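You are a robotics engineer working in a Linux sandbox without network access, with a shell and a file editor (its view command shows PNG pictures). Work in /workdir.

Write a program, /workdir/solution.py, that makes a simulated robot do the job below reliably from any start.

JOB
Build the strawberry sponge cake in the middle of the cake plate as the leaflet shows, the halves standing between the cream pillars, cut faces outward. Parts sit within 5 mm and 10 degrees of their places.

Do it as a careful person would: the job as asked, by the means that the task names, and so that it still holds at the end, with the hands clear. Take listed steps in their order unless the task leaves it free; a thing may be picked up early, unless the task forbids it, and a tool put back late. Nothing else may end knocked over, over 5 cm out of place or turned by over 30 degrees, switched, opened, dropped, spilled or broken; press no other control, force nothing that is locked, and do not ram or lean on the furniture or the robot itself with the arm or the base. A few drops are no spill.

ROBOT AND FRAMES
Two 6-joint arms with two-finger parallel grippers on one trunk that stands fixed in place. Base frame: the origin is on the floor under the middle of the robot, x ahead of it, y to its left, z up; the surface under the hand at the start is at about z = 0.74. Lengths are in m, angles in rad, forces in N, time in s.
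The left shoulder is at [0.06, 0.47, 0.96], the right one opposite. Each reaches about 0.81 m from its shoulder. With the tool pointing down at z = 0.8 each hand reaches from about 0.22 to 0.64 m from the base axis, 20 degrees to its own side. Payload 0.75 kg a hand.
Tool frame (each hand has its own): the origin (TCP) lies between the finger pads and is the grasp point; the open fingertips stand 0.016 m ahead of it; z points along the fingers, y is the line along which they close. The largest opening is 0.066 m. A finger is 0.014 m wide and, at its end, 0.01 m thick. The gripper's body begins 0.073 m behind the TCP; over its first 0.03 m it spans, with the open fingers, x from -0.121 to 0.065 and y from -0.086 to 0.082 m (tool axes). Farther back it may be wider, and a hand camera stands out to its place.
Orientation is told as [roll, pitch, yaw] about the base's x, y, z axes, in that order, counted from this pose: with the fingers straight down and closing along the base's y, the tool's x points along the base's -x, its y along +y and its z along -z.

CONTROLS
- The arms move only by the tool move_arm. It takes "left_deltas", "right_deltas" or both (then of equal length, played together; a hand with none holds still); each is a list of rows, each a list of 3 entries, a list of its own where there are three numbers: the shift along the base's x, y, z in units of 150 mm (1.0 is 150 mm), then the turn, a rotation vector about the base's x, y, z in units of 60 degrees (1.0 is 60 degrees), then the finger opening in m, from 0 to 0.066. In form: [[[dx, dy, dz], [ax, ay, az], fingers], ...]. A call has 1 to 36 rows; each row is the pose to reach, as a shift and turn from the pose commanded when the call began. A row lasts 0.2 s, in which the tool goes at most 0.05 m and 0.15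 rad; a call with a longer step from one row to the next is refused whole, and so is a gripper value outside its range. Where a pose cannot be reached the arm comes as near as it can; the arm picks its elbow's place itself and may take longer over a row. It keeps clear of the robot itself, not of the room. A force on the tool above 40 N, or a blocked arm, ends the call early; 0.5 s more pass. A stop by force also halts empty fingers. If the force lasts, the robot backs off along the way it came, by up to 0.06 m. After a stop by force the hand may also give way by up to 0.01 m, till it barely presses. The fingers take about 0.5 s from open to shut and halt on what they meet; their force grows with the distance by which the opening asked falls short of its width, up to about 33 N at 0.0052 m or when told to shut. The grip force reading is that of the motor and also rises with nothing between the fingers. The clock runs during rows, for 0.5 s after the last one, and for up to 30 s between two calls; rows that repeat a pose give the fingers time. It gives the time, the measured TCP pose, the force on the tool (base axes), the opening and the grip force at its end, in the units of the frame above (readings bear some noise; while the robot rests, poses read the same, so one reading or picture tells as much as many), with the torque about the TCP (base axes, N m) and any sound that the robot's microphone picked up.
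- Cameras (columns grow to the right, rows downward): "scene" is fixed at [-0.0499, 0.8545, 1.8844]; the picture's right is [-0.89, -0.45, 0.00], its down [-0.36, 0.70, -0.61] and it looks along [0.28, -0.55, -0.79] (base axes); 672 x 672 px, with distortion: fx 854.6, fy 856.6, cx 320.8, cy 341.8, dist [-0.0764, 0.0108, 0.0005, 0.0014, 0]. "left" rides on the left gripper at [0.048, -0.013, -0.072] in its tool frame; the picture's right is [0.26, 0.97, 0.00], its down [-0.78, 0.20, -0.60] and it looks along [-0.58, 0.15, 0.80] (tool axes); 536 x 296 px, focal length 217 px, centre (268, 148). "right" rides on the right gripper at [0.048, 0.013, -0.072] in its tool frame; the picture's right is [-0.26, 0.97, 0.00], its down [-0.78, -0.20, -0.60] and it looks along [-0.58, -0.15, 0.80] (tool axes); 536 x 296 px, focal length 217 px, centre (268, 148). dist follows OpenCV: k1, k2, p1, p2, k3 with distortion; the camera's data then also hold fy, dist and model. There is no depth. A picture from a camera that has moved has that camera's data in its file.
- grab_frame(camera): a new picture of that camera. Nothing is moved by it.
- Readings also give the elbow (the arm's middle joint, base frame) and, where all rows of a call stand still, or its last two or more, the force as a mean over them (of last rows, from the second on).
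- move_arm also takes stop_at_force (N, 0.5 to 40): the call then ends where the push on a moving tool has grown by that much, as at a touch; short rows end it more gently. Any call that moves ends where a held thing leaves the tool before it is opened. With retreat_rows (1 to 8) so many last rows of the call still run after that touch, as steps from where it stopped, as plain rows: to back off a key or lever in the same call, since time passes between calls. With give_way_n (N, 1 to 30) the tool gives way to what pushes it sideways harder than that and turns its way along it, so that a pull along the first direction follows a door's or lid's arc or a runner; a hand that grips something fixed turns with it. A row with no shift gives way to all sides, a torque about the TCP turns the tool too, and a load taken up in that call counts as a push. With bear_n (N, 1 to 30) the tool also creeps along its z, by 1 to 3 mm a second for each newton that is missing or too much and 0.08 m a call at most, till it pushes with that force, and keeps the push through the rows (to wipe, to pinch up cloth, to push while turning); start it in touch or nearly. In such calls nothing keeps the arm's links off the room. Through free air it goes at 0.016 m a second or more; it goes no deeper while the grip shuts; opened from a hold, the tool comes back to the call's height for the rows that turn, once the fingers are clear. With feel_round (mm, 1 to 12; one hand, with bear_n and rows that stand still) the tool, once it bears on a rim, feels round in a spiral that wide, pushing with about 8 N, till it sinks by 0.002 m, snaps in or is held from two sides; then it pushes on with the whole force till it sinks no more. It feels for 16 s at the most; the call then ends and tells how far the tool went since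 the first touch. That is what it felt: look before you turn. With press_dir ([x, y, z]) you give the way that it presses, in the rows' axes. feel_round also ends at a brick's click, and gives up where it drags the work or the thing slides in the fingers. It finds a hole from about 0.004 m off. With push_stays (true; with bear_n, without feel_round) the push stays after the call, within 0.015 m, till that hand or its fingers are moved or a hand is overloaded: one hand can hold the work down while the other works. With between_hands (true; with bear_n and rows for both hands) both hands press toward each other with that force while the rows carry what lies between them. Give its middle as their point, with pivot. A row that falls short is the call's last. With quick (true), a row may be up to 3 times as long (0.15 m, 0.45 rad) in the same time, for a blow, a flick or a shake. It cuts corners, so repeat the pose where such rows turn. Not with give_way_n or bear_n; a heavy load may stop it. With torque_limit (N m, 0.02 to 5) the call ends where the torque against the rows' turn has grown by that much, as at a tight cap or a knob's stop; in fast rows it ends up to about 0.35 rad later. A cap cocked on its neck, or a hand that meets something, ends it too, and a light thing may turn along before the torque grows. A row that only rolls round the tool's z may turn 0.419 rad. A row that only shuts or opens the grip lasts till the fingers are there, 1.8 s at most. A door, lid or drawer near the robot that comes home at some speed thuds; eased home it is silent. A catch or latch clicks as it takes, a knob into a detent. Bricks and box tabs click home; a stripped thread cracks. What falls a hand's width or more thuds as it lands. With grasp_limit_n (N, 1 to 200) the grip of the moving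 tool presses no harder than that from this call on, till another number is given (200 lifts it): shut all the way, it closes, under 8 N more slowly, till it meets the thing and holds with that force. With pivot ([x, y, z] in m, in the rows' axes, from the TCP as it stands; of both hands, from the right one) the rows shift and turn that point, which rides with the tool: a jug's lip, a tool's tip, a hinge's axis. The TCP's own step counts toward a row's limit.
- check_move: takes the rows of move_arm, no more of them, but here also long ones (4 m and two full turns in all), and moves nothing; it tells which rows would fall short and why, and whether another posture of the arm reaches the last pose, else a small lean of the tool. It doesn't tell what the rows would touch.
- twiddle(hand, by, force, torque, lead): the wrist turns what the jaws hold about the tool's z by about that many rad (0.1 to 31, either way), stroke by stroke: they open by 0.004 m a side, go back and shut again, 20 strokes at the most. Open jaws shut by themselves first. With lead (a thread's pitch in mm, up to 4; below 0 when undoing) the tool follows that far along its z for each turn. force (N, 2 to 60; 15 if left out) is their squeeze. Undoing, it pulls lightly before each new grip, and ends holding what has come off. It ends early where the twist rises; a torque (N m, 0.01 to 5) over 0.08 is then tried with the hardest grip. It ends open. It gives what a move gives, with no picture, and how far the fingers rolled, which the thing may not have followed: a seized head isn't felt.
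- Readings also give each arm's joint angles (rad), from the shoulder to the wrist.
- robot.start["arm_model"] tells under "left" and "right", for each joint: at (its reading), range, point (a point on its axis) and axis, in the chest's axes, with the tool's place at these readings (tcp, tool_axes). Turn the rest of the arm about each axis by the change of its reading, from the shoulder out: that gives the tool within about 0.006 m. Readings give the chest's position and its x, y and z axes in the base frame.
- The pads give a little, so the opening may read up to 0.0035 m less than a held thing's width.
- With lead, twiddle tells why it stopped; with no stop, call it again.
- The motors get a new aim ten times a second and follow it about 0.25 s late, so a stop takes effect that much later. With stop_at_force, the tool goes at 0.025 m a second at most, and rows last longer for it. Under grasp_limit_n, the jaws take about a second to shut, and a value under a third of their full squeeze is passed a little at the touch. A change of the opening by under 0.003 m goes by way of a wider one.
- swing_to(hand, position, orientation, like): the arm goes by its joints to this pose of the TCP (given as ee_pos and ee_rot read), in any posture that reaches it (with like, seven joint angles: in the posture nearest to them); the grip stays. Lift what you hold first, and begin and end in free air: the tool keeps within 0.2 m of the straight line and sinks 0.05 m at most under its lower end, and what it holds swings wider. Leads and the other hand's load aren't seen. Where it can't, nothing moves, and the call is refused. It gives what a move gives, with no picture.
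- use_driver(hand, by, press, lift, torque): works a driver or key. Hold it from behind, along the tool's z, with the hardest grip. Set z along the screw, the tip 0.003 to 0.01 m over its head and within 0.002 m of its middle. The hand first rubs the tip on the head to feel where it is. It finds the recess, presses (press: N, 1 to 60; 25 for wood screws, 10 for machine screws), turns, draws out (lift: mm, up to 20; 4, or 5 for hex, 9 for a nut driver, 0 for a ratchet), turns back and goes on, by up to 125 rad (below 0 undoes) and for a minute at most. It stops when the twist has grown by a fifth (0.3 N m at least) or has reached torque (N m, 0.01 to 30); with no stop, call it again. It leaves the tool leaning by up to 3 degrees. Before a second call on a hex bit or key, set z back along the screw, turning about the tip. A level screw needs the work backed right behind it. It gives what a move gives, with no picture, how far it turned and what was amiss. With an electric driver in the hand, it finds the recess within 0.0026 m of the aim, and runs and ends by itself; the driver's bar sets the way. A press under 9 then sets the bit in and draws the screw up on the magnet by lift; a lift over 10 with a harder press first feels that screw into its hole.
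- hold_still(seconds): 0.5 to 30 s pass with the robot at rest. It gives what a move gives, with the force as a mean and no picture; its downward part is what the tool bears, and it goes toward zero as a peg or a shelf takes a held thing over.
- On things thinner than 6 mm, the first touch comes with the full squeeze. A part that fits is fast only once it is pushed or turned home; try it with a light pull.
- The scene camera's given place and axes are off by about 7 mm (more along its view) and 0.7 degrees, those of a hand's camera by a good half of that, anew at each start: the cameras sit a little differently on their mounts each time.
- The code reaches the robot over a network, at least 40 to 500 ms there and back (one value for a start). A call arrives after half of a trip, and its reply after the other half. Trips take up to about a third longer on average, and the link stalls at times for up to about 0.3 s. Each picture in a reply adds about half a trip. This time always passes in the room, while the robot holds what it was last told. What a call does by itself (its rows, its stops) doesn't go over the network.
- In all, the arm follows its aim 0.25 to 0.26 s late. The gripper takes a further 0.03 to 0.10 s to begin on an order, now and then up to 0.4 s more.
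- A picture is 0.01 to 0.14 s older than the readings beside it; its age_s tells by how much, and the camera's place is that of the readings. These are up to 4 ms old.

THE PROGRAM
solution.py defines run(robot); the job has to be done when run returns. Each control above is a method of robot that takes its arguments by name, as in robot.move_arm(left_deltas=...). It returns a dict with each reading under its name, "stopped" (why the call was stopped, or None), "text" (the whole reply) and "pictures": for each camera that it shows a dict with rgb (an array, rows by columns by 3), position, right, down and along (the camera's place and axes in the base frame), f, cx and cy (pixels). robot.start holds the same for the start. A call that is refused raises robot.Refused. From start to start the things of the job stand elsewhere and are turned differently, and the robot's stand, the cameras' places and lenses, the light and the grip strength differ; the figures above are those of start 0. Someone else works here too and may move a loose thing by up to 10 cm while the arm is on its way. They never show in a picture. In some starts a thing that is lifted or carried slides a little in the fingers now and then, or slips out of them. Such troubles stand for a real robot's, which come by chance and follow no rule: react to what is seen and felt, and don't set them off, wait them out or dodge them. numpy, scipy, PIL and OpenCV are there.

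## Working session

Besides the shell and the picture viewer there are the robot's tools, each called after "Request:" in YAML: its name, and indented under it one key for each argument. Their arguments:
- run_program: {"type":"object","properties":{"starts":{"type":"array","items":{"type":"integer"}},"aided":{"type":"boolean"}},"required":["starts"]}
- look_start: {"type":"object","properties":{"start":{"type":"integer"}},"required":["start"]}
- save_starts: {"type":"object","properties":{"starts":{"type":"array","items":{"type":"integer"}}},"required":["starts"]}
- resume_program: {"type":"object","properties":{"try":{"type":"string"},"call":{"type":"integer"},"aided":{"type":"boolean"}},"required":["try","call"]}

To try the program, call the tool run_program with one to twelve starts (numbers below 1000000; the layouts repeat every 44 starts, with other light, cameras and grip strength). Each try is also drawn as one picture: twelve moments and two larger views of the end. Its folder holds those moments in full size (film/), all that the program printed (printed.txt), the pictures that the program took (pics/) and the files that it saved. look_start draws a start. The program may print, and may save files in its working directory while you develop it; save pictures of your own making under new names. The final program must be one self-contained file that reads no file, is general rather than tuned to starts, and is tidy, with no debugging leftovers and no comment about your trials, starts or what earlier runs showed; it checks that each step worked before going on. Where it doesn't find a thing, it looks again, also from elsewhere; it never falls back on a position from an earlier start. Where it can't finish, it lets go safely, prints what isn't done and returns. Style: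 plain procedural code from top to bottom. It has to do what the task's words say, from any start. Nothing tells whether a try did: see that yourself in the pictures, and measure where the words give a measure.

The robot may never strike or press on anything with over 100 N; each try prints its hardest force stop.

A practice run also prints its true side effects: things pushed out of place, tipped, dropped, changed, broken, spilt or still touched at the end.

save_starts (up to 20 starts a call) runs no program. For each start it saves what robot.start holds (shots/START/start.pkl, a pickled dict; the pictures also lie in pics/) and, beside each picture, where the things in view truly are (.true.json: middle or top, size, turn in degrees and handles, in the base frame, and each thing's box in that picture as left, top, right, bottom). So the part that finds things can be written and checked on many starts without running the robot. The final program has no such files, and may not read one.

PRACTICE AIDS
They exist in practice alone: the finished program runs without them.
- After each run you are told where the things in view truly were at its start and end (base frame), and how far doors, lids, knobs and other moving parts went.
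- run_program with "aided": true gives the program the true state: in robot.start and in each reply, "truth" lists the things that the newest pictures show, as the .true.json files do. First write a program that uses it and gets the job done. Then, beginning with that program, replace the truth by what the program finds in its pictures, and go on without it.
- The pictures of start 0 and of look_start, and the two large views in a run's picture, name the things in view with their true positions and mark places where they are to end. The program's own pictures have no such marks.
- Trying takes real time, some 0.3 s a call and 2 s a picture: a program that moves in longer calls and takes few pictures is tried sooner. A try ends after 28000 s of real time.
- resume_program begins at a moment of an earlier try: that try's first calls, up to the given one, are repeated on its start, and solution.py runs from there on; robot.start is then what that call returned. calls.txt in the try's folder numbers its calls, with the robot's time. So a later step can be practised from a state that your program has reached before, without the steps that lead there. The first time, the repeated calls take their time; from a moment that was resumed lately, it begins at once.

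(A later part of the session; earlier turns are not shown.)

```bash
cd /workdir && wc -l src/*.py && cat dev/mk.sh && cat src/10_head.py src/15_kinds.py src/20_room.py
```

```text
  171 src/10_head.py
   95 src/15_kinds.py
   69 src/20_room.py
  116 src/30_motion.py
  213 src/40_camera.py
  133 src/50_parts.py
   67 src/55_look.py
  201 src/57_find.py
  142 src/60_plan.py
  138 src/70_carry.py
  183 src/80_job.py
   36 src/90_run.py
 1564 total
# usage: mk.sh [test file that replaces run]
cd /workdir; cat src/*.py $1 dev/hook.py dev/wrap.py > solution.py; python3 -m pyflakes solution.py 2>/dev/null | grep -v redefinition; python3 -c "compile(open('solution.py').read(),'s','exec')"
"""Builds the strawberry sponge cake of the leaflet with two arms and their hand cameras."""
from types import SimpleNamespace as Record

import cv2
import numpy as np
from scipy.ndimage import gaussian_filter1d, map_coordinates
from scipy.optimize import linear_sum_assignment
from scipy.spatial.transform import Rotation

UP = np.array([0.0, 0.0, 1.0])
SIXTH = np.pi / 3

# The robot. Joints: waist, shoulder, elbow, forearm roll, wrist pitch, wrist roll.
HANDS = ("left", "right")
SIDE = {"left": 1, "right": -1}
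SHOULDER = {hand: np.array([0.06, 0.47 * SIDE[hand], 0.96]) for hand in HANDS}
UPPER_ARM, FOREARM, WRIST, KINK = np.hypot(0.3, 0.06), 0.3, 0.1997, np.arctan2(0.06, 0.3)
REACH = 0.592
JOINT_LOW = np.array([-2.6, -1.2, 0.5, -2.6, 0.25, -2.95])
JOINT_HIGH = np.array([2.6, 1.2, 2.7, 2.6, 2.12, 2.95])
FINGERS_DOWN = np.diag([-1.0, 1.0, -1.0])
WIDEST = 0.066
PINCH, HOVER = 0.008, 0.04
FRICTION_LAG = np.array([2.5, 12, 6, 3.5, 3.5, 2]) * 1e-3

# The errors of an arm, which are found from pictures: of its joints, its camera's mount and its stand.
JOINTS, MOUNT_SHIFT, MOUNT_TURN, STAND_SHIFT, STAND_TURN = slice(0, 6), slice(6, 9), slice(9, 12), slice(12, 15), slice(15, 18)
LIKELY_ERRORS = np.array([20, 10, 10, 50, 25, 40, 4, 3, 4, 5, 5, 5, 4, 4, 2, 6, 6, 0.1]) * 1e-3
NO_ERRORS = np.zeros(18)

# The work place.
TABLE, TRAY_FLOOR, TRAY_RIM, PEDESTAL, PLATE_TOP = 0.74, 0.744, 0.752, 0.774, 0.75
TRAY_HALF = np.array([0.17, 0.14])
LEAFLET_LEAN, ABOVE_ALL = 0.44, 0.875

# Where the left hand goes for an overview, the right one opposite: x, y, heading and tilt in degrees.
OVERVIEW = [(0.52, 0.32, 60, 20), (0.33, 0.36, 40, 10), (0.46, 0.08, 20, 20), (0.25, 0.0, -20, 0),
            (0.25, 0.24, -20, 0), (0.39, 0.56, -80, 0), (0.52, 0.48, -80, 0), (0.46, 0.16, -100, 10)]

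# Where in the left camera's picture a thing is best shown, clear of the fingers, in focal lengths from its centre.
CLOSE_AIMS = [(-0.31, -0.44), (0.05, -0.42), (0.42, -0.37)]
WIDE_AIMS = [(-0.3, -0.33), (0.03, -0.27), (0.36, -0.25)]
CAKE_AIMS = [(0.03, -0.1)]

HOP_COST = 3.0
SPONGES = {"right": "nested sponge", "left": "pillared sponge"}

world = Record()
dice = np.random.default_rng(0)


class Unfinished(Exception):
    """A step of the job cannot be done."""


class Lost(Exception):
    """A part is not where it should be."""


# ---------------------------------------------------------------- kinematics

def turn(axis, angle):
    """Rotation matrices about axis 0, 1 or 2."""
    angle = np.asarray(angle, float)
    i, j = (axis + 1) % 3, (axis + 2) % 3
    R = np.zeros(angle.shape + (3, 3))
    R[..., axis, axis] = 1
    R[..., i, i] = R[..., j, j] = np.cos(angle)
    R[..., j, i] = np.sin(angle)
    R[..., i, j] = -np.sin(angle)
    return R


def rotation(vector):
    vector = np.asarray(vector, float)
    return Rotation.from_rotvec(vector.reshape(-1, 3)).as_matrix().reshape(vector.shape + (3,))


def turn_between(A, B):
    """The rotation vector that takes the axes A to B."""
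    return Rotation.from_matrix(B @ np.swapaxes(A, -1, -2)).as_rotvec()


def place(p, R, points):
    """Points given in the frames (p, R), in the base frame."""
    return p[..., None, :] + points @ np.swapaxes(R, -1, -2)


def attitude(heading, tilt, roll=0.0):
    """Tool axes: the fingers lean by tilt from straight down toward the heading."""
    return turn(2, heading) @ turn(1, -np.asarray(tilt)) @ turn(0, roll) @ FINGERS_DOWN


def wrap(angle, period=2 * np.pi):
    return (angle + period / 2) % period - period / 2


def length(v):
    return np.linalg.norm(v, axis=-1)


def unit(v):
    return v / np.maximum(length(v), 1e-12)[..., None]


def outward(angle):
    angle = np.asarray(angle, float)
    return np.stack([np.cos(angle), np.sin(angle), 0 * angle], -1)


def bearing(v):
    return np.arctan2(v[..., 1], v[..., 0])


def forward(hand, q, errors=None):
    """TCP and tool axes when the joints read q."""
    errors = world.arm[hand].errors if errors is None else errors
    q = q + errors[JOINTS]
    waist = rotation(errors[STAND_TURN]) @ turn(2, q[..., 0])
    upper = waist @ turn(1, q[..., 1] + KINK)
    fore = waist @ turn(1, q[..., 1] + q[..., 2])
    R = fore @ turn(2, q[..., 3]) @ turn(1, q[..., 4]) @ turn(2, q[..., 5])
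    return SHOULDER[hand] + errors[STAND_SHIFT] + UPPER_ARM * upper[..., 2] + FOREARM * fore[..., 2] + WRIST * R[..., 2], R


def inverse(hand, p, R, errors=None, stretch=REACH + 0.004):
    """The joints' readings for a tool pose, elbow up; beyond reach the arm points there, stretched."""
    errors = world.arm[hand].errors if errors is None else errors
    stand = rotation(errors[STAND_TURN])
    wrist = (p - WRIST * R[..., 2] - SHOULDER[hand] - errors[STAND_SHIFT]) @ stand
    span = np.clip(length(wrist), 0.1, stretch)
    bend = np.arccos((span ** 2 - UPPER_ARM ** 2 - FOREARM ** 2) / (2 * UPPER_ARM * FOREARM))
    waist, elbow = bearing(wrist), bend + KINK
    shoulder = (np.arctan2(length(wrist[..., :2]), wrist[..., 2]) - KINK
                - np.arctan2(FOREARM * np.sin(bend), UPPER_ARM + FOREARM * np.cos(bend)))
    M = np.swapaxes(stand @ turn(2, waist) @ turn(1, shoulder + elbow), -1, -2) @ R
    return np.stack([waist, shoulder, elbow, np.arctan2(M[..., 1, 2], M[..., 0, 2]), np.arccos(np.clip(M[..., 2, 2], -1, 1)),
                     np.arctan2(M[..., 2, 1], -M[..., 2, 0])], -1) - errors[JOINTS]


def extension(hand, p, R):
    """How far the wrist is from the shoulder."""
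    return length(p - WRIST * R[..., 2] - SHOULDER[hand] - world.arm[hand].errors[STAND_SHIFT])


def reachable(hand, p, R):
    q = inverse(hand, p, R)
    return (extension(hand, p, R) < REACH) & (q > JOINT_LOW).all(-1) & (q < JOINT_HIGH).all(-1)


def read_pose(hand):
    R = Rotation.from_euler("xyz", world.reply[hand + "_ee_rot"]).as_matrix() @ FINGERS_DOWN
    return np.array(world.reply[hand + "_ee_pos"]), R


def readings(hand, p, R):
    """The joints' readings behind a pose that the robot reports."""
    return inverse(hand, p, R, NO_ERRORS, UPPER_ARM + FOREARM - 1e-6)


def joints(hand):
    return readings(hand, *read_pose(hand))


def gap(hand):
    return world.reply[hand + "_gripper_width"]


def tool(hand):
    """Where the tool truly is."""
    return forward(hand, joints(hand))


# ---------------------------------------------------------------- the parts

def lathe(profile, angles=np.arange(16) * np.pi / 8):
    """Points on a body of revolution; the profile lists radius and height."""
    return np.vstack([radius * outward(angles) + height * UP for radius, height in profile])


def six(radius, *rest):
    return [(*(radius * outward(k * SIXTH))[:2], *rest) for k in range(6)]


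def holds(width, opening, heights, headings, tilts, x=0.0):
    """Ways to hold a part: the tool's pose in the part's frame, the jaws' gaps, and a cost for a high grip."""
    return [Record(p=np.array([x, 0, height]) - PINCH * R[:, 2], R=R, width=width, opening=opening, cost=0.4 * rank)
            for rank, height in enumerate(heights) for heading in headings
            for R in attitude(np.radians(heading), np.radians(tilts))]


BERRY_PROFILE = [(0.0094, 0.0), (0.012, 0.002), (0.0134, 0.005), (0.014, 0.01), (0.0126, 0.016), (0.0103, 0.022),
                 (0.0071, 0.027), (0.0039, 0.0305), (0.002, 0.032)]
PILLAR = lathe([(0.0115, 0.03), (0.0115, 0.058), (0.007, 0.064)])
BAND = [(0, 0, 0.001, 0.0791, "red", "foot"), (0, 0, 0.0215, 0.0791, "red", "top")]
DISC = [("", lathe([(0.08, 0), (0.08, 0.03)]))]
STEEP = np.arange(-60, 61, 7.5)
ANY_TILT = np.r_[-150:-60:15, STEEP, 75:151:15]

# Each part has its origin at its foot and z along its axis; the cut face of a half looks along x.
# posts: x, y, top and radius of cylinders that cover it.  circles: x, y, z, radius and look of its markings.
# bodies: colour and hull.  spins: how many turns about its axis leave it alike.  rests: its tilts on the table.
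KINDS = {
    "pedestal": Record(posts=np.array([(0, 0, PEDESTAL - TRAY_FLOOR, 0.05)])),
    "holder": Record(posts=np.array([(0, 0, PEDESTAL - TRAY_FLOOR, 0.013)])),
    "plate": Record(
        posts=np.array([(0, 0, 0.01, 0.11)]),
        circles=[(0, 0, 0.01, 0.0869, "dark", "line"), (0, 0, 0.01, 0.1037, "dark", "line")]),
    "pillared sponge": Record(
        posts=np.array([(0, 0, 0.03, 0.08), (0, 0, 0.064, 0.0255)] + six(0.064, 0.064, 0.0115)),
        circles=BAND, bodies=DISC, count=1, spins=6, sunk=0.0,
        holds=holds(0.0516, WIDEST, [0.05, 0.055], range(0, 60, 15), STEEP)),
    "nested sponge": Record(
        posts=np.array([(0, 0, 0.03, 0.08), (0, 0, 0.046, 0.02)] + six(0.056, 0.035, 0.0205)),
        circles=BAND + six(0.056, 0.0323, 0.0178, "red", "rope"), bodies=DISC, count=1, spins=6, sunk=0.0,
        holds=holds(0.0395, 0.056, [0.042], range(0, 60, 15), STEEP)),
    "half": Record(
        posts=np.array([(-0.007, 0, 0.032, 0.008), (-0.005, 0.008, 0.022, 0.007), (-0.005, -0.008, 0.022, 0.007)]),
        bodies=[("red", lathe(BERRY_PROFILE, np.linspace(0.5, 1.5, 9) * np.pi) * (1.1, 1, 1))], count=6, spins=1, rests=[0.0],
        sure=0.4, sunk=0.0,
        holds=holds(0.014, 0.029, [0.013, 0.017, 0.021], (90, -90), STEEP, -0.0075)
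        + holds(0.026, 0.039, [0.013, 0.017], (0, 180), ANY_TILT, -0.005)),
    "berry": Record(
        posts=np.array([(0, 0, 0.02, 0.014), (0, 0, 0.032, 0.009)]),
        bodies=[("red", lathe(BERRY_PROFILE))], count=6, spins=24, rests=[0.0], sure=0.4, sunk=0.0,
        holds=holds(0.027, 0.042, [0.015, 0.019], [0], ANY_TILT)),
    "pick": Record(
        posts=np.array([(0, 0, z, 0.006) for z in (0.005, 0.02, 0.035, 0.05)] + [(0, 0, 0.082, 0.0105)]),
        bodies=[("green", lathe([(0.0105, 0.069), (0.0105, 0.082)])),
                ("green", lathe([(0.004, 0.0), (0.00525, 0.008), (0.00525, 0.069)]))], count=1, spins=24, rests=[1.49],
        sure=0.15, sunk=0.069,
        holds=holds(0.0203, 0.036, [0.08], [0], ANY_TILT)),
    "rose": Record(
        posts=np.array([(0, 0, z, 0.003) for z in (0.002, 0.01, 0.018, 0.026)] + [(0, 0, 0.046, 0.021)]),
        bodies=[("red", lathe([(0.017, 0.0362), (0.0212, 0.0415), (0.0238, 0.0506), (0.011, 0.058)])),
                ("green", lathe([(0.0005, 0.001), (0.002, 0.004), (0.002, 0.03)]))], count=1, spins=24, rests=[1.12, 1.52],
        sure=0.25, sunk=0.031,
        holds=holds(0.04, 0.058, [0.046], [0], ANY_TILT)),
}
SMALL = ("half", "berry", "pick", "rose")


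def new_thing(kind, p, R=np.eye(3)):
    return Record(kind=kind, p=np.array(p, float), R=R, seen_by=None, slack=0.45 if kind in SMALL else 0.25)


def forget(thing):
    world.things = [other for other in world.things if other is not thing]


def known(kind):
    return [thing for thing in world.things if thing.kind == kind]


def hull(kind):
    return np.vstack([points for _, points in KINDS[kind].bodies])


def middle(kind):
    """The middle of a part's main body, in its own frame."""
    points = KINDS[kind].bodies[0][1]
    return (points.min(0) + points.max(0)) / 2


def centre(thing):
    return thing.p + thing.R @ middle(thing.kind)


# ---------------------------------------------------------------- room to move

def finger(opening, sign):
    """Points on one finger, in the tool frame."""
    z = np.array([0.0165, 0.013, 0.009, 0.004, -0.002, -0.008, -0.015, -0.022, -0.03, -0.04, -0.05, -0.062, -0.073])
    knots = [-0.073, -0.048, -0.03, 0.0, 0.0185]
    half_width = np.interp(z, knots, [0.028, 0.028, 0.02, 0.01, 0.0045])
    inner = np.interp(z, knots, [0.006, 0.006, 0.004, 0.0015, 0.0])
    outer = np.interp(z, knots, [0.026, 0.026, 0.021, 0.01, 0.002])
    return np.vstack([np.stack([a * half_width, sign * (opening / 2 + y), z], -1)
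                      for a in (-1, 0, 1) for y in (inner, outer)])


def block(x, y, z):
    return np.stack(np.meshgrid(np.linspace(*x), np.linspace(*y), np.linspace(*z)), -1).reshape(-1, 3)


def gripper(hand, opening):
    """Points on the fingers, their rail, the camera and the motor, in the tool frame."""
    camera_y = -0.013 * SIDE[hand]
    return np.vstack([finger(opening, 1), finger(opening, -1),
                      block((-0.04, 0.025, 3), (-0.086, 0.086, 7), (-0.105, -0.07, 2)),
                      block((0.042, 0.065, 2), (camera_y - 0.012, camera_y + 0.012, 2), (-0.097, -0.073, 2)),
                      block((-0.127, -0.07, 3), (-0.03, 0.03, 3), (-0.147, -0.093, 2)),
                      block((-0.04, 0.04, 2), (-0.03, 0.03, 2), (-0.22, -0.16, 2))])


def posts_of(thing):
    """Upright cylinders that cover a thing: x, y, radius and top."""
    shape = KINDS[thing.kind].posts
    tops = place(thing.p, thing.R, shape[:, :3])
    return np.c_[tops[:, :2], shape[:, 3], tops[:, 2] + length(thing.R[:2, 2]) * shape[:, 3]]


def posts(without=None):
    return np.vstack([np.zeros((0, 4))] + [posts_of(thing) for thing in world.things if thing is not without])


def over_rim(tray, points):
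    """How far the points are outside the middle line of a tray's rim."""
    local = np.abs((points - tray.p) @ tray.R)[..., :2]
    return (local - TRAY_HALF + 0.002).max(-1)


def clearance(clouds, obstacles):
    """The room left round each cloud of points; a height counts 2.5 times as much as a distance."""
    clouds = clouds.astype(np.float32)
    x, y, z = np.moveaxis(clouds, -1, 0)
    room = np.minimum(2.5 * (z - TABLE), (world.back - x) * np.cos(LEAFLET_LEAN) + (z - TABLE) * np.sin(LEAFLET_LEAN))
    for tray in world.trays:
        outside = over_rim(tray, clouds)
        room = np.minimum(room, np.maximum(np.abs(outside) - 0.002, 2.5 * (z - TRAY_RIM)))
        room = np.minimum(room, np.maximum(outside, 2.5 * (z - TRAY_FLOOR)))
    room = room.min(-1)
    middle = clouds.mean(-2)
    extent, lowest = length(clouds[..., :2] - middle[..., None, :2]).max(-1), z.min(-1)
    for px, py, radius, top in obstacles.astype(np.float32):
        near = np.maximum(length(middle[..., :2] - (px, py)) - extent - radius, 2.5 * (lowest - top)) < room
        gap = np.maximum(np.hypot(x[near] - px, y[near] - py) - radius, 2.5 * (z[near] - top))
        room[near] = np.minimum(room[near], gap.min(-1))
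    return room


def hand_room(hand, p, R):
    """The clearance of the hand, and of what it holds, at these poses."""
    points = np.vstack([gripper(hand, gap(hand)), world.arm[hand].load])
    return clearance(place(p, R, points), posts())
```

```bash
cd /workdir && cat src/30_motion.py src/60_plan.py
```

```text
# ---------------------------------------------------------------- motion

def sag(q):
    """By how much the soft joints must be led to bear the arm's weight."""
    upper, fore = np.sin(q[1] + KINK), np.sin(q[1] + q[2])
    return 1e-3 * np.array([0, -11 * (upper + fore), -8 * fore, 8 * fore * np.sin(q[3]) * np.sin(q[4]), 0, 0])


def command_for(hand, q):
    """The pose to command for the joints to read q, ahead of sag and friction."""
    return forward(hand, q + sag(q) + FRICTION_LAG * world.arm[hand].moving, NO_ERRORS)


def renew_command(hand):
    """Takes the arm to rest where the robot's own commanded pose puts it."""
    world.arm[hand].command = command_for(hand, joints(hand))


def send(hand, poses, **options):
    """Plays the commanded poses as rows; tells whether they all ran."""
    arm = world.arm[hand]
    for first in range(0, len(poses), 20):
        part, (p0, R0) = poses[first:first + 20], arm.command
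        rows = [[((p - p0) / 0.15).tolist(), (turn_between(R0, R) / SIXTH).tolist(), arm.opening] for p, R in part]
        world.reply = world.robot.move_arm(**{hand + "_deltas": rows}, **options)
        arm.command, (p, R) = part[-1], read_pose(hand)
        if world.reply["stopped"] or length(p - arm.command[0]) > 0.04 or length(turn_between(R, arm.command[1])) > 0.15:
            log("ASTRAY", (p - arm.command[0]) * 1e3, np.degrees(turn_between(R, arm.command[1])))
            renew_command(hand)
            return False
    return True


def drive(hand, path):
    """Follows a path of joint angles, one to a row."""
    arm = world.arm[hand]
    poses, before, run = [arm.command], joints(hand), np.zeros(6)
    for q in path:
        run = np.where(run * (q - before) > 0, run, 0) + q - before
        arm.moving, before = np.where(np.abs(run) > 0.002, np.sign(run), arm.moving), q
        (p0, R0), (p, R) = poses[-1], command_for(hand, q)
        twist = turn_between(R0, R)
        count = int(max(length(p - p0) / 0.049, length(twist) / 0.147)) + 1
        poses += [(p0 + (p - p0) * k, rotation(twist * k) @ R0) for k in np.arange(1, count + 1) / count]
    return send(hand, poses[1:] + poses[-1:])


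def paced(hand, path, step):
    """Spaces a dense joint path into rows of at most step, starting and ending gently."""
    p, R = forward(hand, path)
    cost = np.maximum(length(np.diff(p, axis=0)) / step, length(turn_between(R[:-1], R[1:])) / 0.135)
    done = np.r_[0, np.cumsum(cost + 1e-9)]
    speed = np.ones(int(done[-1] + 2.2))
    speed[0], speed[-1] = 0.5, 0.3
    marks = np.cumsum(speed) / speed.sum() * done[-1]
    return np.stack([np.interp(marks, done, angles) for angles in path.T], -1)


def straight(hand, start, end):
    share = np.linspace(0, 1, 12)[:, None]
    return inverse(hand, start[0] + share * (end[0] - start[0]),
                   rotation(share * turn_between(start[1], end[1])) @ start[1])


def trim(hand, p, R, gain):
    """Learns from where the free hand has come to rest; returns by how much it missed p."""
    arm, (p_now, R_now) = world.arm[hand], tool(hand)
    arm.command = arm.command[0] - gain * (p - p_now), rotation(-gain * turn_between(R_now, R)) @ arm.command[1]
    return p - p_now


def glide(hand, p, R, step=0.012, gain=0.0):
    """A straight move; returns by how much the hand missed p."""
    path = straight(hand, tool(hand), (p, R))
    ran = drive(hand, paced(hand, path, step))
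    return trim(hand, *forward(hand, path[-1]), gain * ran)


def travel(hand, p, R):
    """Goes to a pose through the air, over whatever is in the way."""
    for _ in range(3):
        p0, R0 = tool(hand)
        ends = hand_room(hand, np.array([p0, p]), np.array([R0, R]))
        for height in np.arange(min(p0[2], p[2]), 1.12, 0.02):
            up, down = (np.r_[a[:2], max(a[2], height)] for a in (p0, p))
            across = np.linspace(inverse(hand, up, R0), inverse(hand, down, R), 40)
            share = np.linspace(0, 1, 40)
            margin = np.minimum(0.05, 0.2 * np.minimum(share, 1 - share) * length(p - p0) + 0.025)
            if (hand_room(hand, *forward(hand, across)) > np.minimum(margin, max(0.02, ends.min() - 0.005))).all():
                break
        legs = [straight(hand, (p0, R0), (up, R0))] if up[2] > p0[2] + 0.001 else []
        legs += [across] + ([straight(hand, (down, R), (p, R))] if down[2] > p[2] + 0.001 else [])
        if drive(hand, np.vstack([paced(hand, leg, 0.036) for leg in legs])):
            trim(hand, *forward(hand, legs[-1][-1]), 0.5)
            return
        p0, R0 = tool(hand)
        glide(hand, p0 + 0.04 * UP, R0)
    raise Unfinished("the %s arm is blocked" % hand)


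def use(hand):
    """Parks every arm but this one on its own side."""
    for other in HANDS:
        if other != hand and not world.arm[other].parked:
            travel(other, np.array([0.26, 0.5 * SIDE[other], 1.03]), attitude(0.0, 0.0))
        world.arm[other].parked = other != hand


def fingers(hand, opening, **options):
    """Opens or shuts the fingers; returns how far apart they end."""
    arm = world.arm[hand]
    arm.opening = float(opening)
    send(hand, [arm.command] * 2, **options)
    return gap(hand)


# ---------------------------------------------------------------- planning

def tool_poses(kind, p, R):
    """The tool's pose for each pose of the part, each hold and each spin."""
    shape = KINDS[kind]
    spun = (R[:, None] @ turn(2, np.arange(shape.spins) * 2 * np.pi / shape.spins))[:, None]
    shift, axes = np.array([hold.p for hold in shape.holds]), np.array([hold.R for hold in shape.holds])
    return p[:, None, None] + (spun @ shift[:, None, :, None])[..., 0], spun @ axes[:, None]


def effort(hand, p, R):
    """How awkward these tool poses are; infinite where the arm cannot take them."""
    cost = np.full(p.shape[:-1], np.inf)
    good = (np.abs(R[..., 2, 1]) < 0.6) & (R[..., 2, 2] < -0.25) & (extension(hand, p, R) < REACH)
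    good[good] = reachable(hand, p[good], R[good]) & reachable(hand, p[good] + HOVER * UP, R[good])
    p, R = p[good], R[good]
    _, _, _, roll, pitch, spin = inverse(hand, p, R).T
    cost[good] = (np.arccos(-R[:, 2, 2].clip(-1, 1)) ** 2 + 10 * R[:, 2, 1] ** 2 + 0.04 * spin ** 2 + 0.1 * roll ** 2
                  + 3 * np.maximum(0, 0.45 - pitch) + (np.maximum(0, extension(hand, p, R) - 0.56) / 0.03) ** 2)
    return cost


def pose_costs(hand, p, R, width, opening, obstacles):
    """The effort of gripping at these tool poses, with the room round the hand counted in."""
    cost = effort(hand, p, R)
    good = np.isfinite(cost)
    points = np.vstack([gripper(hand, opening), finger(width, 1), finger(width, -1)])
    room = clearance(place(p[good], R[good], points), obstacles)
    tight = 0.005 / np.clip(room, 0.001, 0.01) - 0.5 + 5000 * np.maximum(0, 0.001 - room)
    cost[good] += np.where(room > -0.007, tight, np.inf)
    return cost


def grip_costs(kind, p, R, without):
    """The cost of each hand, hold and spin for a part at one pose."""
    shape = KINDS[kind]
    tool_p, tool_R = (poses[0] for poses in tool_poses(kind, p[None], R[None]))
    obstacles = posts(without)
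    if "sponge" in kind:
        obstacles = np.vstack([obstacles, np.delete(posts_of(new_thing(kind, p, R)), 1, 0)])
    gaps = np.array([(hold.width, hold.opening) for hold in shape.holds])
    costs = np.zeros((len(HANDS),) + tool_p.shape[:2])
    for width, opening in np.unique(gaps, axis=0):
        chosen = gaps[:, 0] == width
        costs[:, chosen] = [pose_costs(hand, tool_p[chosen], tool_R[chosen], width, opening, obstacles) for hand in HANDS]
    return costs + np.array([hold.cost for hold in shape.holds])[:, None]


def free_spots(thing):
    """Points on the table and the trays with room for a small part, the roomiest first."""
    grid = ground_grid(np.array([(world.front + world.back) / 2, 0, 0]), ((world.back - world.front) / 2, 0.6), 0.01).reshape(-1, 3)
    grid[:, 2] = floor_under(grid)
    room = np.minimum(grid[:, 0] - world.front, world.back - grid[:, 0]) - 0.015
    for tray in world.trays:
        room = np.minimum(room, np.abs(over_rim(tray, grid)) + 0.005)
    for x, y, radius, _ in posts(thing):
        room = np.minimum(room, length(grid[:, :2] - (x, y)) - radius)
    room -= length(hull(thing.kind) - middle(thing.kind)).max() + 0.003
    spots = []
    while room.max() > 0:
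        spots.append(grid[room.argmax()])
        room[length(grid - spots[-1]) < 0.045] = 0
    return np.reshape(spots, (-1, 3))


def resting_places(thing):
    """Poses in which a small part can be put down for a new grip."""
    kind, spots = thing.kind, free_spots(thing)
    tilts = list(turn(1, KINDS[kind].rests)) + [thing.R] * bool(thing.R[2, 2] < 0.9 and not KINDS[kind].sunk)
    yaws = np.arange(1 if kind == "berry" and len(tilts) == 1 else 12) * np.pi / 6
    R = np.vstack([turn(2, yaws) @ tilt for tilt in tilts])
    feet = -R @ middle(kind) - (R[:, 2] @ (hull(kind) - middle(kind)).T).min(-1)[:, None] * UP
    return (spots[:, None] + feet).reshape(-1, 3), np.tile(R, (len(spots), 1, 1))


def near_places(goal):
    """Places beside a sponge's own where it stands firm, so that one hand can pass it to the other."""
    shifts = np.vstack([reach * outward(np.arange(12) * np.pi / 6) for reach in (0.012, 0.022)])
    return goal.p + shifts, np.tile(goal.R, (len(shifts), 1, 1))


def cost_to_go(spots, goal):
    """What is left to pay from each resting place, and with the part in hand by each hold."""
    in_hand = goal
    for _ in range(3):
        resting = (spots + in_hand).min(1) + HOP_COST
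        in_hand = np.minimum(goal, (spots + resting[:, None]).min(0, initial=np.inf))
    return resting, in_hand


def plan(things, goals):
    """The next hop toward filling the goals: the part, the hand, the hold, and where it is put down."""
    kind = things[0].kind
    sources = np.array([grip_costs(kind, thing.p, thing.R, thing).min(-1).ravel() for thing in things])
    ends = [grip_costs(kind, goal.p, goal.R, min(things, key=lambda t: length(t.p - goal.p))).min(-1).ravel() for goal in goals]
    p, R = resting_places(min(things, key=lambda thing: thing.R[2, 2])) if kind in SMALL else near_places(goals[0])
    tool_p, tool_R = tool_poses(kind, p, R)
    spots = np.hstack([effort(hand, tool_p, tool_R).min(-1) + [hold.cost for hold in KINDS[kind].holds] for hand in HANDS])
    checked = set()
    while True:
        ways = [cost_to_go(spots, end) for end in ends]
        totals = np.array([(sources + in_hand).min(1) for _, in_hand in ways])
        pairs = zip(*linear_sum_assignment(np.minimum(totals, 100)))
        g, t = min(pairs, key=lambda pair: totals[pair])
        if np.isinf(totals[g, t]):
            return Record(thing=things[t], cost=np.inf)
        resting, in_hand = ways[g]
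        option = (sources[t] + in_hand).argmin()
        hand, hold = divmod(option, len(KINDS[kind].holds))
        hop = Record(thing=things[t], hand=HANDS[hand], hold=hold, goal=goals[g], cost=totals[g, t], turns=None, grip=None)
        if ends[g][option] <= in_hand[option]:
            hop.end = goals[g]
            return hop
        spot = (spots[:, option] + resting).argmin()
        if spot in checked:
            hop.end = new_thing(kind, p[spot], R[spot])
            return hop
        checked.add(spot)
        spots[spot] = grip_costs(kind, p[spot], R[spot], things[t]).min(-1).ravel()


def fetch(thing):
    """A hop that brings a small part nearer, held anyhow, for when no proper hold gets at it."""
    headings, tilts = np.radians(np.meshgrid(np.arange(0, 360, 10), STEEP[STEEP >= 0]))
    R, here = attitude(headings, tilts), centre(thing)
    width = 2 * length((KINDS[thing.kind].bodies[0][1] - middle(thing.kind))[:, :2]).max() - 0.008
    opening, spots, options = min(WIDEST, width + 0.016), free_spots(thing), []
    for hand in HANDS:
        taking = pose_costs(hand, here - PINCH * R[..., 2], R, width, opening, posts(thing)) + 3 * (R[..., 1] @ thing.R[:, 2]) ** 2
        for spot in spots[length((spots - SHOULDER[hand])[:, :2]) < 0.57][:5]:
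            there = spot + (here[2] - floor_under(here)) * UP
            leaving = pose_costs(hand, there - PINCH * R[..., 2], R, width, opening, posts(thing))
            swing = wrap(headings[:, None] - headings[..., None])
            costs = taking[..., None] + leaving[:, None] + 0.3 * np.abs(swing)
            best = np.unravel_index(costs.argmin(), costs.shape)
            options.append((costs[best], hand, R[best[:2]], there, turn(2, swing[best])))
    cost, hand, R, there, swing = min(options, key=lambda option: option[0])
    grip = Record(p=middle(thing.kind) - PINCH * thing.R.T @ R[:, 2], R=thing.R.T @ R, width=width, opening=opening, play=0.8 * width)
    end = new_thing(thing.kind, there + swing @ (thing.p - here), swing @ thing.R)
    return Record(thing=thing, hand=hand, grip=grip, end=end, goal=None, cost=cost + 4 * HOP_COST, turns=None)
```

```bash
cd /workdir && cat src/70_carry.py src/80_job.py src/90_run.py
```

```text
# ---------------------------------------------------------------- carrying

def choose_spins(hop):
    """Fixes the tool's pose in the part's frame, and the very pose in which the part is put down."""
    thing, end, shape = hop.thing, hop.end, KINDS[hop.thing.kind]
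    hand, hold = HANDS.index(hop.hand), shape.holds[hop.hold]
    here, there = (grip_costs(thing.kind, pose.p, pose.R, thing)[hand, hop.hold] for pose in (thing, end))
    spins = turn(2, np.arange(shape.spins) * 2 * np.pi / shape.spins)
    swing = np.arccos(np.clip((np.einsum("aij,bij->ab", thing.R @ spins, end.R @ spins) - 1) / 2, -1, 1))
    costs = here[:, None] + there + 0.3 * swing
    first, last = np.unravel_index(costs.argmin(), costs.shape)
    if hop.turns is not None:
        first, last = hop.turns
    hop.grip = Record(p=spins[first] @ hold.p, R=spins[first] @ hold.R, width=hold.width, opening=hold.opening, play=0.005)
    hop.end = new_thing(thing.kind, end.p, end.R @ spins[last] @ spins[first].T)


def gripped(pose, grip):
    return pose.p + pose.R @ grip.p, pose.R @ grip.R


def lower(hand, p, R, heights):
    """Comes down to a pose in stages, correcting the aim at each but the last."""
    for height in heights[:-1]:
        miss = glide(hand, p + height * UP, R, gain=0.7)
        DEV.stages.append(miss * 1e3)
    return glide(hand, p + heights[-1] * UP, R, step=0.006)


def confirm(hand, thing):
    """Checks in a picture from just above that a small part has stayed, and refines its place."""
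    view, kind = snap(hand), thing.kind
    p, R, views = centre(thing)[None], thing.R[None], thing.views + [view]
    spread = np.array([0.001, 0.001, 0, 0, 0, 0.05 * (kind == "half")])
    p, R, _ = search(lambda p, R, coarseness: match(kind, views, p, R), p, R, spread, 5)
    score = match(kind, [view], p[None], R[None])[0]
    log("confirm %.2f" % score, (p - centre(thing)) * 1e3, np.degrees(turn_between(thing.R, R)))
    if score < 0.4 * KINDS[kind].sure:
        thing.seen_by = None
        raise Lost("a " + kind)
    thing.p, thing.R = p - R @ middle(kind), R


def check_grip(hand, hop):
    """Raises Lost, with the hand open and clear, if the fingers are not as far apart as the part is wide."""
    if abs(gap(hand) - hop.grip.width) < hop.grip.play:
        return
    log("BAD GRIP", gap(hand))
    let_go(hand, hop.grip.opening, 2 * HOVER)
    forget(hop.thing)
    raise Lost("a " + hop.thing.kind)


def check_stem(hand, hop):
    """Measures in a picture how a part with a stem sits in the fingers."""
    view, (tool_p, tool_R), grip, kind = snap(hand), tool(hand), hop.grip, hop.thing.kind
    R0 = tool_R @ grip.R.T
    p0, spread = tool_p + R0 @ (middle(kind) - grip.p), np.array([0.0015] * 3 + [0.08] * 3)

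    def score(p, R, coarseness):
        unlikely = (length(p - p0) / 0.003) ** 2 + (length(turn_between(R0, R)) / 0.15) ** 2
        return match(kind, [view], p, R, coarseness) - 0.03 * np.log1p(unlikely)

    moves = dice.normal(size=(300, 6)) * spread * dice.uniform(0, 3, (300, 1))
    p, R, best = search(score, p0 + moves[:, :3], rotation(moves[:, 3:]) @ R0, spread)
    log("stem %.2f" % best, "was %.2f" % match(kind, [view], p0[None], R0[None])[0], "head", (p - p0) * 1e3 @ tool_R, "turn", np.degrees(turn_between(R0, R)) @ tool_R, "tip", (p - p0 - (R - R0) @ middle(kind)) * 1e3)
    DEV.held(p0, R0, p, R)
    if best > 0.5 * KINDS[kind].sure:
        grip.p, grip.R = middle(kind) + R.T @ (tool_p - p), R.T @ tool_R


def let_go(hand, opening, rise):
    arm = world.arm[hand]
    fingers(hand, opening)
    arm.load = np.zeros((0, 3))
    p, R = tool(hand)
    glide(hand, p + rise * UP, R)


def pick_up(hop, rise):
    hand, thing, grip, arm = hop.hand, hop.thing, hop.grip, world.arm[hop.hand]
    use(hand)
    fingers(hand, grip.opening)
    p, R = gripped(thing, grip)
    travel(hand, p + HOVER * UP, R)
    if thing.kind in SMALL:
        confirm(hand, thing)
    p, R = gripped(thing, grip)
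    miss = lower(hand, p, R, (0.028, 0.012, 0.0))
    p_now, R_now = tool(hand)
    fingers(hand, 0.0, grasp_limit_n=12 if thing.kind in SMALL else 200)
    log("grasp", hand, thing.kind, "miss", miss * 1e3, "gap %.1f" % (gap(hand) * 1e3), "moved", (tool(hand)[0] - p_now) * 1e3, "tilt %.0f" % np.degrees(np.arccos(-R[2, 2])), "h %.0f" % (grip.p[2] * 1e3), *DEV.stages[-2:])
    check_grip(hand, hop)
    grip.p = grip.p - thing.R.T @ (miss - R[:, 1] * (miss @ R[:, 1]))
    forget(thing)
    arm.load = (hull(thing.kind) - grip.p) @ grip.R
    glide(hand, p + rise * UP, R, gain=0.7)
    check_grip(hand, hop)


def put_down(hop, heights):
    hand, thing, arm = hop.hand, hop.thing, world.arm[hop.hand]
    p, R = gripped(hop.end, hop.grip)
    miss = lower(hand, p, R, heights)
    log("put", "miss", miss * 1e3, np.degrees(turn_between(tool(hand)[1], R)), "gap %.1f" % (gap(hand) * 1e3), "force", world.reply[hand + "_contact_force"], "tilt %.0f" % np.degrees(np.arccos(-R[2, 2])), *DEV.stages[-3:])
    check_grip(hand, hop)
    let_go(hand, hop.grip.opening, HOVER)
    thing.p, thing.R, thing.seen_by = hop.end.p, hop.end.R, None
    world.things.append(thing)


def carry(hop):
    """Takes a part from where it is to the end of the hop."""
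    if hop.grip is None:
        choose_spins(hop)
    thing, hand, sunk = hop.thing, hop.hand, KINDS[hop.thing.kind].sunk
    if thing.kind not in SMALL and length(hop.end.p - thing.p) < 0.07:
        riders = [other for other in known("half") if thing.kind == "pillared sponge" and on_cake(other)]
        before = new_thing(thing.kind, thing.p, thing.R)
        pick_up(hop, 0.016)
        p, R = gripped(hop.end, hop.grip)
        glide(hand, p + 0.012 * UP, R, gain=0.7)
        put_down(hop, (0.008, 0.004, -0.002))
        take_along(riders, before, thing)
        for rider in riders:
            rider.seen_by, rider.slack = None, max(rider.slack, 0.66)
        return
    pick_up(hop, HOVER + sunk * (thing.R[2, 2] > 0.98))
    sunk *= hop.end.R[2, 2] > 0.98
    DEV.tag += " held"
    p, R = gripped(hop.end, hop.grip)
    travel(hand, p + (sunk + HOVER) * UP, R)
    check_grip(hand, hop)
    if sunk:
        check_stem(hand, hop)
    put_down(hop, (sunk + 0.028, sunk + 0.012, sunk + 0.005, -0.0015))


# ---------------------------------------------------------------- the steps of the leaflet

def places(kind):
    """Where the parts of a kind belong, going by the layer under them."""
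    plate, angles = the("plate"), np.arange(6) * SIXTH
    if kind == "pillared sponge":
        return [new_thing(kind, plate.p + 0.01 * UP)]
    lower_layer = the("pillared sponge")
    if kind == "half":
        return [new_thing(kind, lower_layer.p + R @ (0.07, 0, 0.03), R) for R in lower_layer.R @ turn(2, angles + SIXTH / 2)]
    if kind == "nested sponge":
        return [new_thing(kind, np.r_[(plate.p + lower_layer.p)[:2] / 2, PLATE_TOP + 0.064], lower_layer.R)]
    upper_layer = the("nested sponge")
    if kind == "berry":
        return [new_thing(kind, upper_layer.p + R @ (0.056, 0, 0.03)) for R in upper_layer.R @ turn(2, angles)]
    return [new_thing(kind, upper_layer.p + {"pick": -0.023, "rose": 0.028}[kind] * UP)]


def offset(thing, goal):
    """How far a part is from a place, as a share of the 5 mm and 10 degrees that are allowed."""
    shift = centre(thing) - centre(goal)
    tilt = np.arccos(min(1, thing.R[2, 2]))
    spins = KINDS[thing.kind].spins
    yaw = abs(wrap(bearing(thing.R[:, 0]) - bearing(goal.R[:, 0]), 2 * np.pi / spins)) * (spins <= 6)
    return max(length(shift[:2]) / 0.005, abs(shift[2]) / 0.008, max(tilt, yaw) / np.radians(10))


def sort_out(kind):
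    """The parts of a kind that are not yet in place, and the places that are still open."""
    loose, goals = [], places(kind)
    for thing in known(kind):
        goal = min(goals, key=lambda goal: offset(thing, goal))
        if offset(thing, goal) < thing.slack:
            goals = [other for other in goals if other is not goal]
        else:
            loose.append(thing)
    return loose, goals


def apart(p, things):
    return min(length(p - thing.p) for thing in things)


def work_site():
    """Where on the plate the pillared sponge stands while it gets its halves: nearer a shoulder if the plate is far off."""
    site = places("pillared sponge")[0]
    ways = [(SHOULDER[hand] - site.p) * (1, 1, 0) for hand in HANDS]
    way = ways[int(length(ways[0]) > max(0.7, length(ways[1]) + 0.05))]
    if length(way) > 0.645:
        site.p = site.p + unit(way) * min(0.05, length(way) - 0.625)
    return site


def turning_hop(goals, handy):
    """A hop that turns the pillared sponge on the spot, to bring open places to where they are handy."""
    sponge, end = the("pillared sponge"), work_site()
    end.R = turn(2, SIXTH * np.round(bearing(sponge.R[:, 0]) / SIXTH))
    costs = grip_costs(sponge.kind, sponge.p, sponge.R, sponge)
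    tool_p, tool_R = tool_poses(sponge.kind, sponge.p[None], sponge.R[None])
    rolls = np.array([inverse(hand, tool_p[0], tool_R[0])[..., 5] for hand in HANDS])
    options = []
    for sixths in (-2, -1, 1, 2):
        turned = [sponge.p + turn(2, sixths * SIXTH) @ (goal.p - sponge.p) for goal in goals]
        gaps = np.array([apart(p, handy) for p in turned])
        both = costs + np.roll(grip_costs(sponge.kind, end.p, end.R, sponge), -sixths, 2)
        both[np.abs(rolls - np.roll(rolls, -sixths, 2)) > 2.8] = np.inf
        both[[HANDS.index(hand) for hand in HANDS if world.arm[hand].parked]] += 1
        options.append((both.min() - 3 * (gaps < 0.02).sum() + 40 * gaps.min(), sixths, np.unravel_index(both.argmin(), both.shape)))
    cost, sixths, (hand, hold, spin) = min(options)
    return Record(thing=sponge, hand=HANDS[hand], hold=hold, end=end, goal=end, cost=cost, turns=(spin, (spin + sixths) % 6),
                  grip=None)


def handy_places():
    """The places between the pillars that a hand gets at with ease."""
    everywhere, others = places("half"), world.things
    world.things = [thing for thing in others if thing.kind != "half"]
    costs = [(grip_costs("half", spot.p, spot.R, None).min((1, 2)) + (0, 1.5)).min() for spot in everywhere]
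    world.things = others
    return [spot for spot, cost in zip(everywhere, costs) if cost <= max(1.7, min(costs) + 0.8)]


def next_hop(loose, goals):
    """What to carry next for these parts to fill these places; the remotest place comes first."""
    if loose[0].kind == "half":
        if length(the("pillared sponge").p - work_site().p) > 0.012:
            return plan(known("pillared sponge"), [work_site()])
        handy = handy_places()
        if all(apart(goal.p, handy) > 0.02 for goal in goals):
            return turning_hop(goals, handy)
        goals = [goal for goal in goals if apart(goal.p, handy) < 0.02]
    astray = [thing for thing in loose if on_cake(thing) and apart(thing.p, goals) < 0.04]
    if astray:
        return plan(astray, goals)
    remotest = max(goals, key=lambda goal: min(length(goal.p - SHOULDER[hand]) for hand in HANDS))
    return plan([thing for thing in loose if not on_cake(thing)] or loose, [remotest] if loose[0].kind == "berry" else goals)


def nearer_hand(thing):
    return min(HANDS, key=lambda hand: length(thing.p - SHOULDER[hand]) + 0.12 * world.arm[hand].parked)


def work(hop, candidates):
    """Does the next thing that the hop needs: a look at the cake, a look at the part, or the hop itself."""
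    if np.isinf(hop.cost):
        unseen = [thing for thing in candidates if thing.seen_by is None]
        if not unseen:
            raise Unfinished("the %s cannot be gripped and brought to its place" % candidates[0].kind)
        return measure(min(HANDS, key=lambda hand: length(unseen[0].p - SHOULDER[hand])), unseen[0])
    log("plan", hop.thing.kind, hop.hand, "%.1f" % hop.cost, hop.thing.p * 1e3, hop.end.p * 1e3, hop.turns)
    DEV.tag = hop.thing.kind
    if length((hop.end.p - the("plate").p)[:2]) < 0.125 and layers()[-1].seen_by != hop.hand:
        sight(hop.hand, layers())
    elif hop.thing.seen_by != hop.hand:
        measure(hop.hand, hop.thing)
    else:
        if hop.end is hop.goal and not hop.turns:
            hop.thing.slack = min(0.9, hop.thing.slack + 0.08)
        carry(hop)
        DEV.tag = "after " + hop.thing.kind
        measure(hop.hand, hop.thing)
        log("OFFSET %.2f" % min(offset(hop.thing, goal) for goal in places(hop.thing.kind)))


def build(kind):
    """Brings all parts of a kind to their places, measuring each before and after it is carried."""
    DEV.mark(kind)
    for _ in range(30 + 25 * KINDS[kind].count):
        try:
            search_table(kind)
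            loose, goals = sort_out(kind)
            if not goals:
                return
            hop = next_hop(loose, goals)
            if hop.cost > 4 * HOP_COST and hop.thing.kind in SMALL:
                hop = min([hop] + [fetch(thing) for thing in loose if not on_cake(thing)], key=lambda hop: hop.cost)
            work(hop, loose)
        except Lost as lost:
            log("LOST", lost)
    raise Unfinished("the %s does not stay in place" % kind)


def fetch_rose():
    """Brings the rose nearer if it lies far off, where the cake would come to hide it."""
    for _ in range(8):
        try:
            search_table("rose")
            rose = the("rose")
            if min(length((centre(rose) - SHOULDER[hand])[:2]) for hand in HANDS) < 0.63:
                return
            hop = fetch(rose)
            if np.isinf(hop.cost) and rose.seen_by:
                return
            work(hop, [rose])
        except Lost as lost:
            log("LOST", lost)


def in_place(kind):
    """Measures the parts of a kind that have not been seen since they moved; tells whether all are in place."""
    try:
        for thing in sorted(known(kind), key=lambda thing: bearing(thing.p - the("plate").p)):
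            if thing.seen_by is None:
                hand = nearer_hand(layers()[-1])
                if layers()[-1].seen_by != hand:
                    sight(hand, layers())
                measure(hand, thing)
    except Lost:
        return False
    log("in place", kind, ["%.2f" % min(offset(thing, goal) for goal in places(kind)) for thing in known(kind)])
    return not sort_out(kind)[1]


def complete(kinds):
    """Builds a stage of the cake, over again if one of its steps has upset another."""
    for _ in range(5):
        for kind in kinds:
            build(kind)
        if all(in_place(kind) for kind in kinds):
            return
    raise Unfinished("the %s does not stay in place" % " or ".join(sorted(set(kinds))))


def wake(robot):
    """Sets up what is known before the first look."""
    world.robot, world.reply, world.arm = robot, robot.start, {}
    world.things, world.trays, world.back, world.front = [], [], 0.56, 0.0
    for hand in HANDS:
        (p, R), picture = read_pose(hand), robot.start["pictures"][hand]
        world.arm[hand] = Record(errors=NO_ERRORS, mount=(R.T @ (picture["position"] - p), R.T @ picture_axes(picture)),
                                 opening=WIDEST, load=np.zeros((0, 3)), moving=np.zeros(6), parked=False)
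        renew_command(hand)


def first_look():
    for attempt in range(4):
        try:
            views = survey(0.25 * attempt * (-1) ** attempt)
            take_stock(views)
            log("stock", [missing(k) for k in SMALL], world.front, world.back, [(t.kind[:3], (t.p * 1e3).round()) for t in world.things[:3] + known("rose")])
            return
        except Lost as lost:
            log("LOST", lost)
    raise Unfinished("the plate and the sponges cannot be found")


def run(robot):
    wake(robot)
    try:
        first_look()
        fetch_rose()
        complete(["pillared sponge", "half", "pillared sponge"])
        complete(["nested sponge"])
        complete(["berry", "pick", "rose"])
    except Unfinished as reason:
        print("Not finished:", reason)
    use(None)
```

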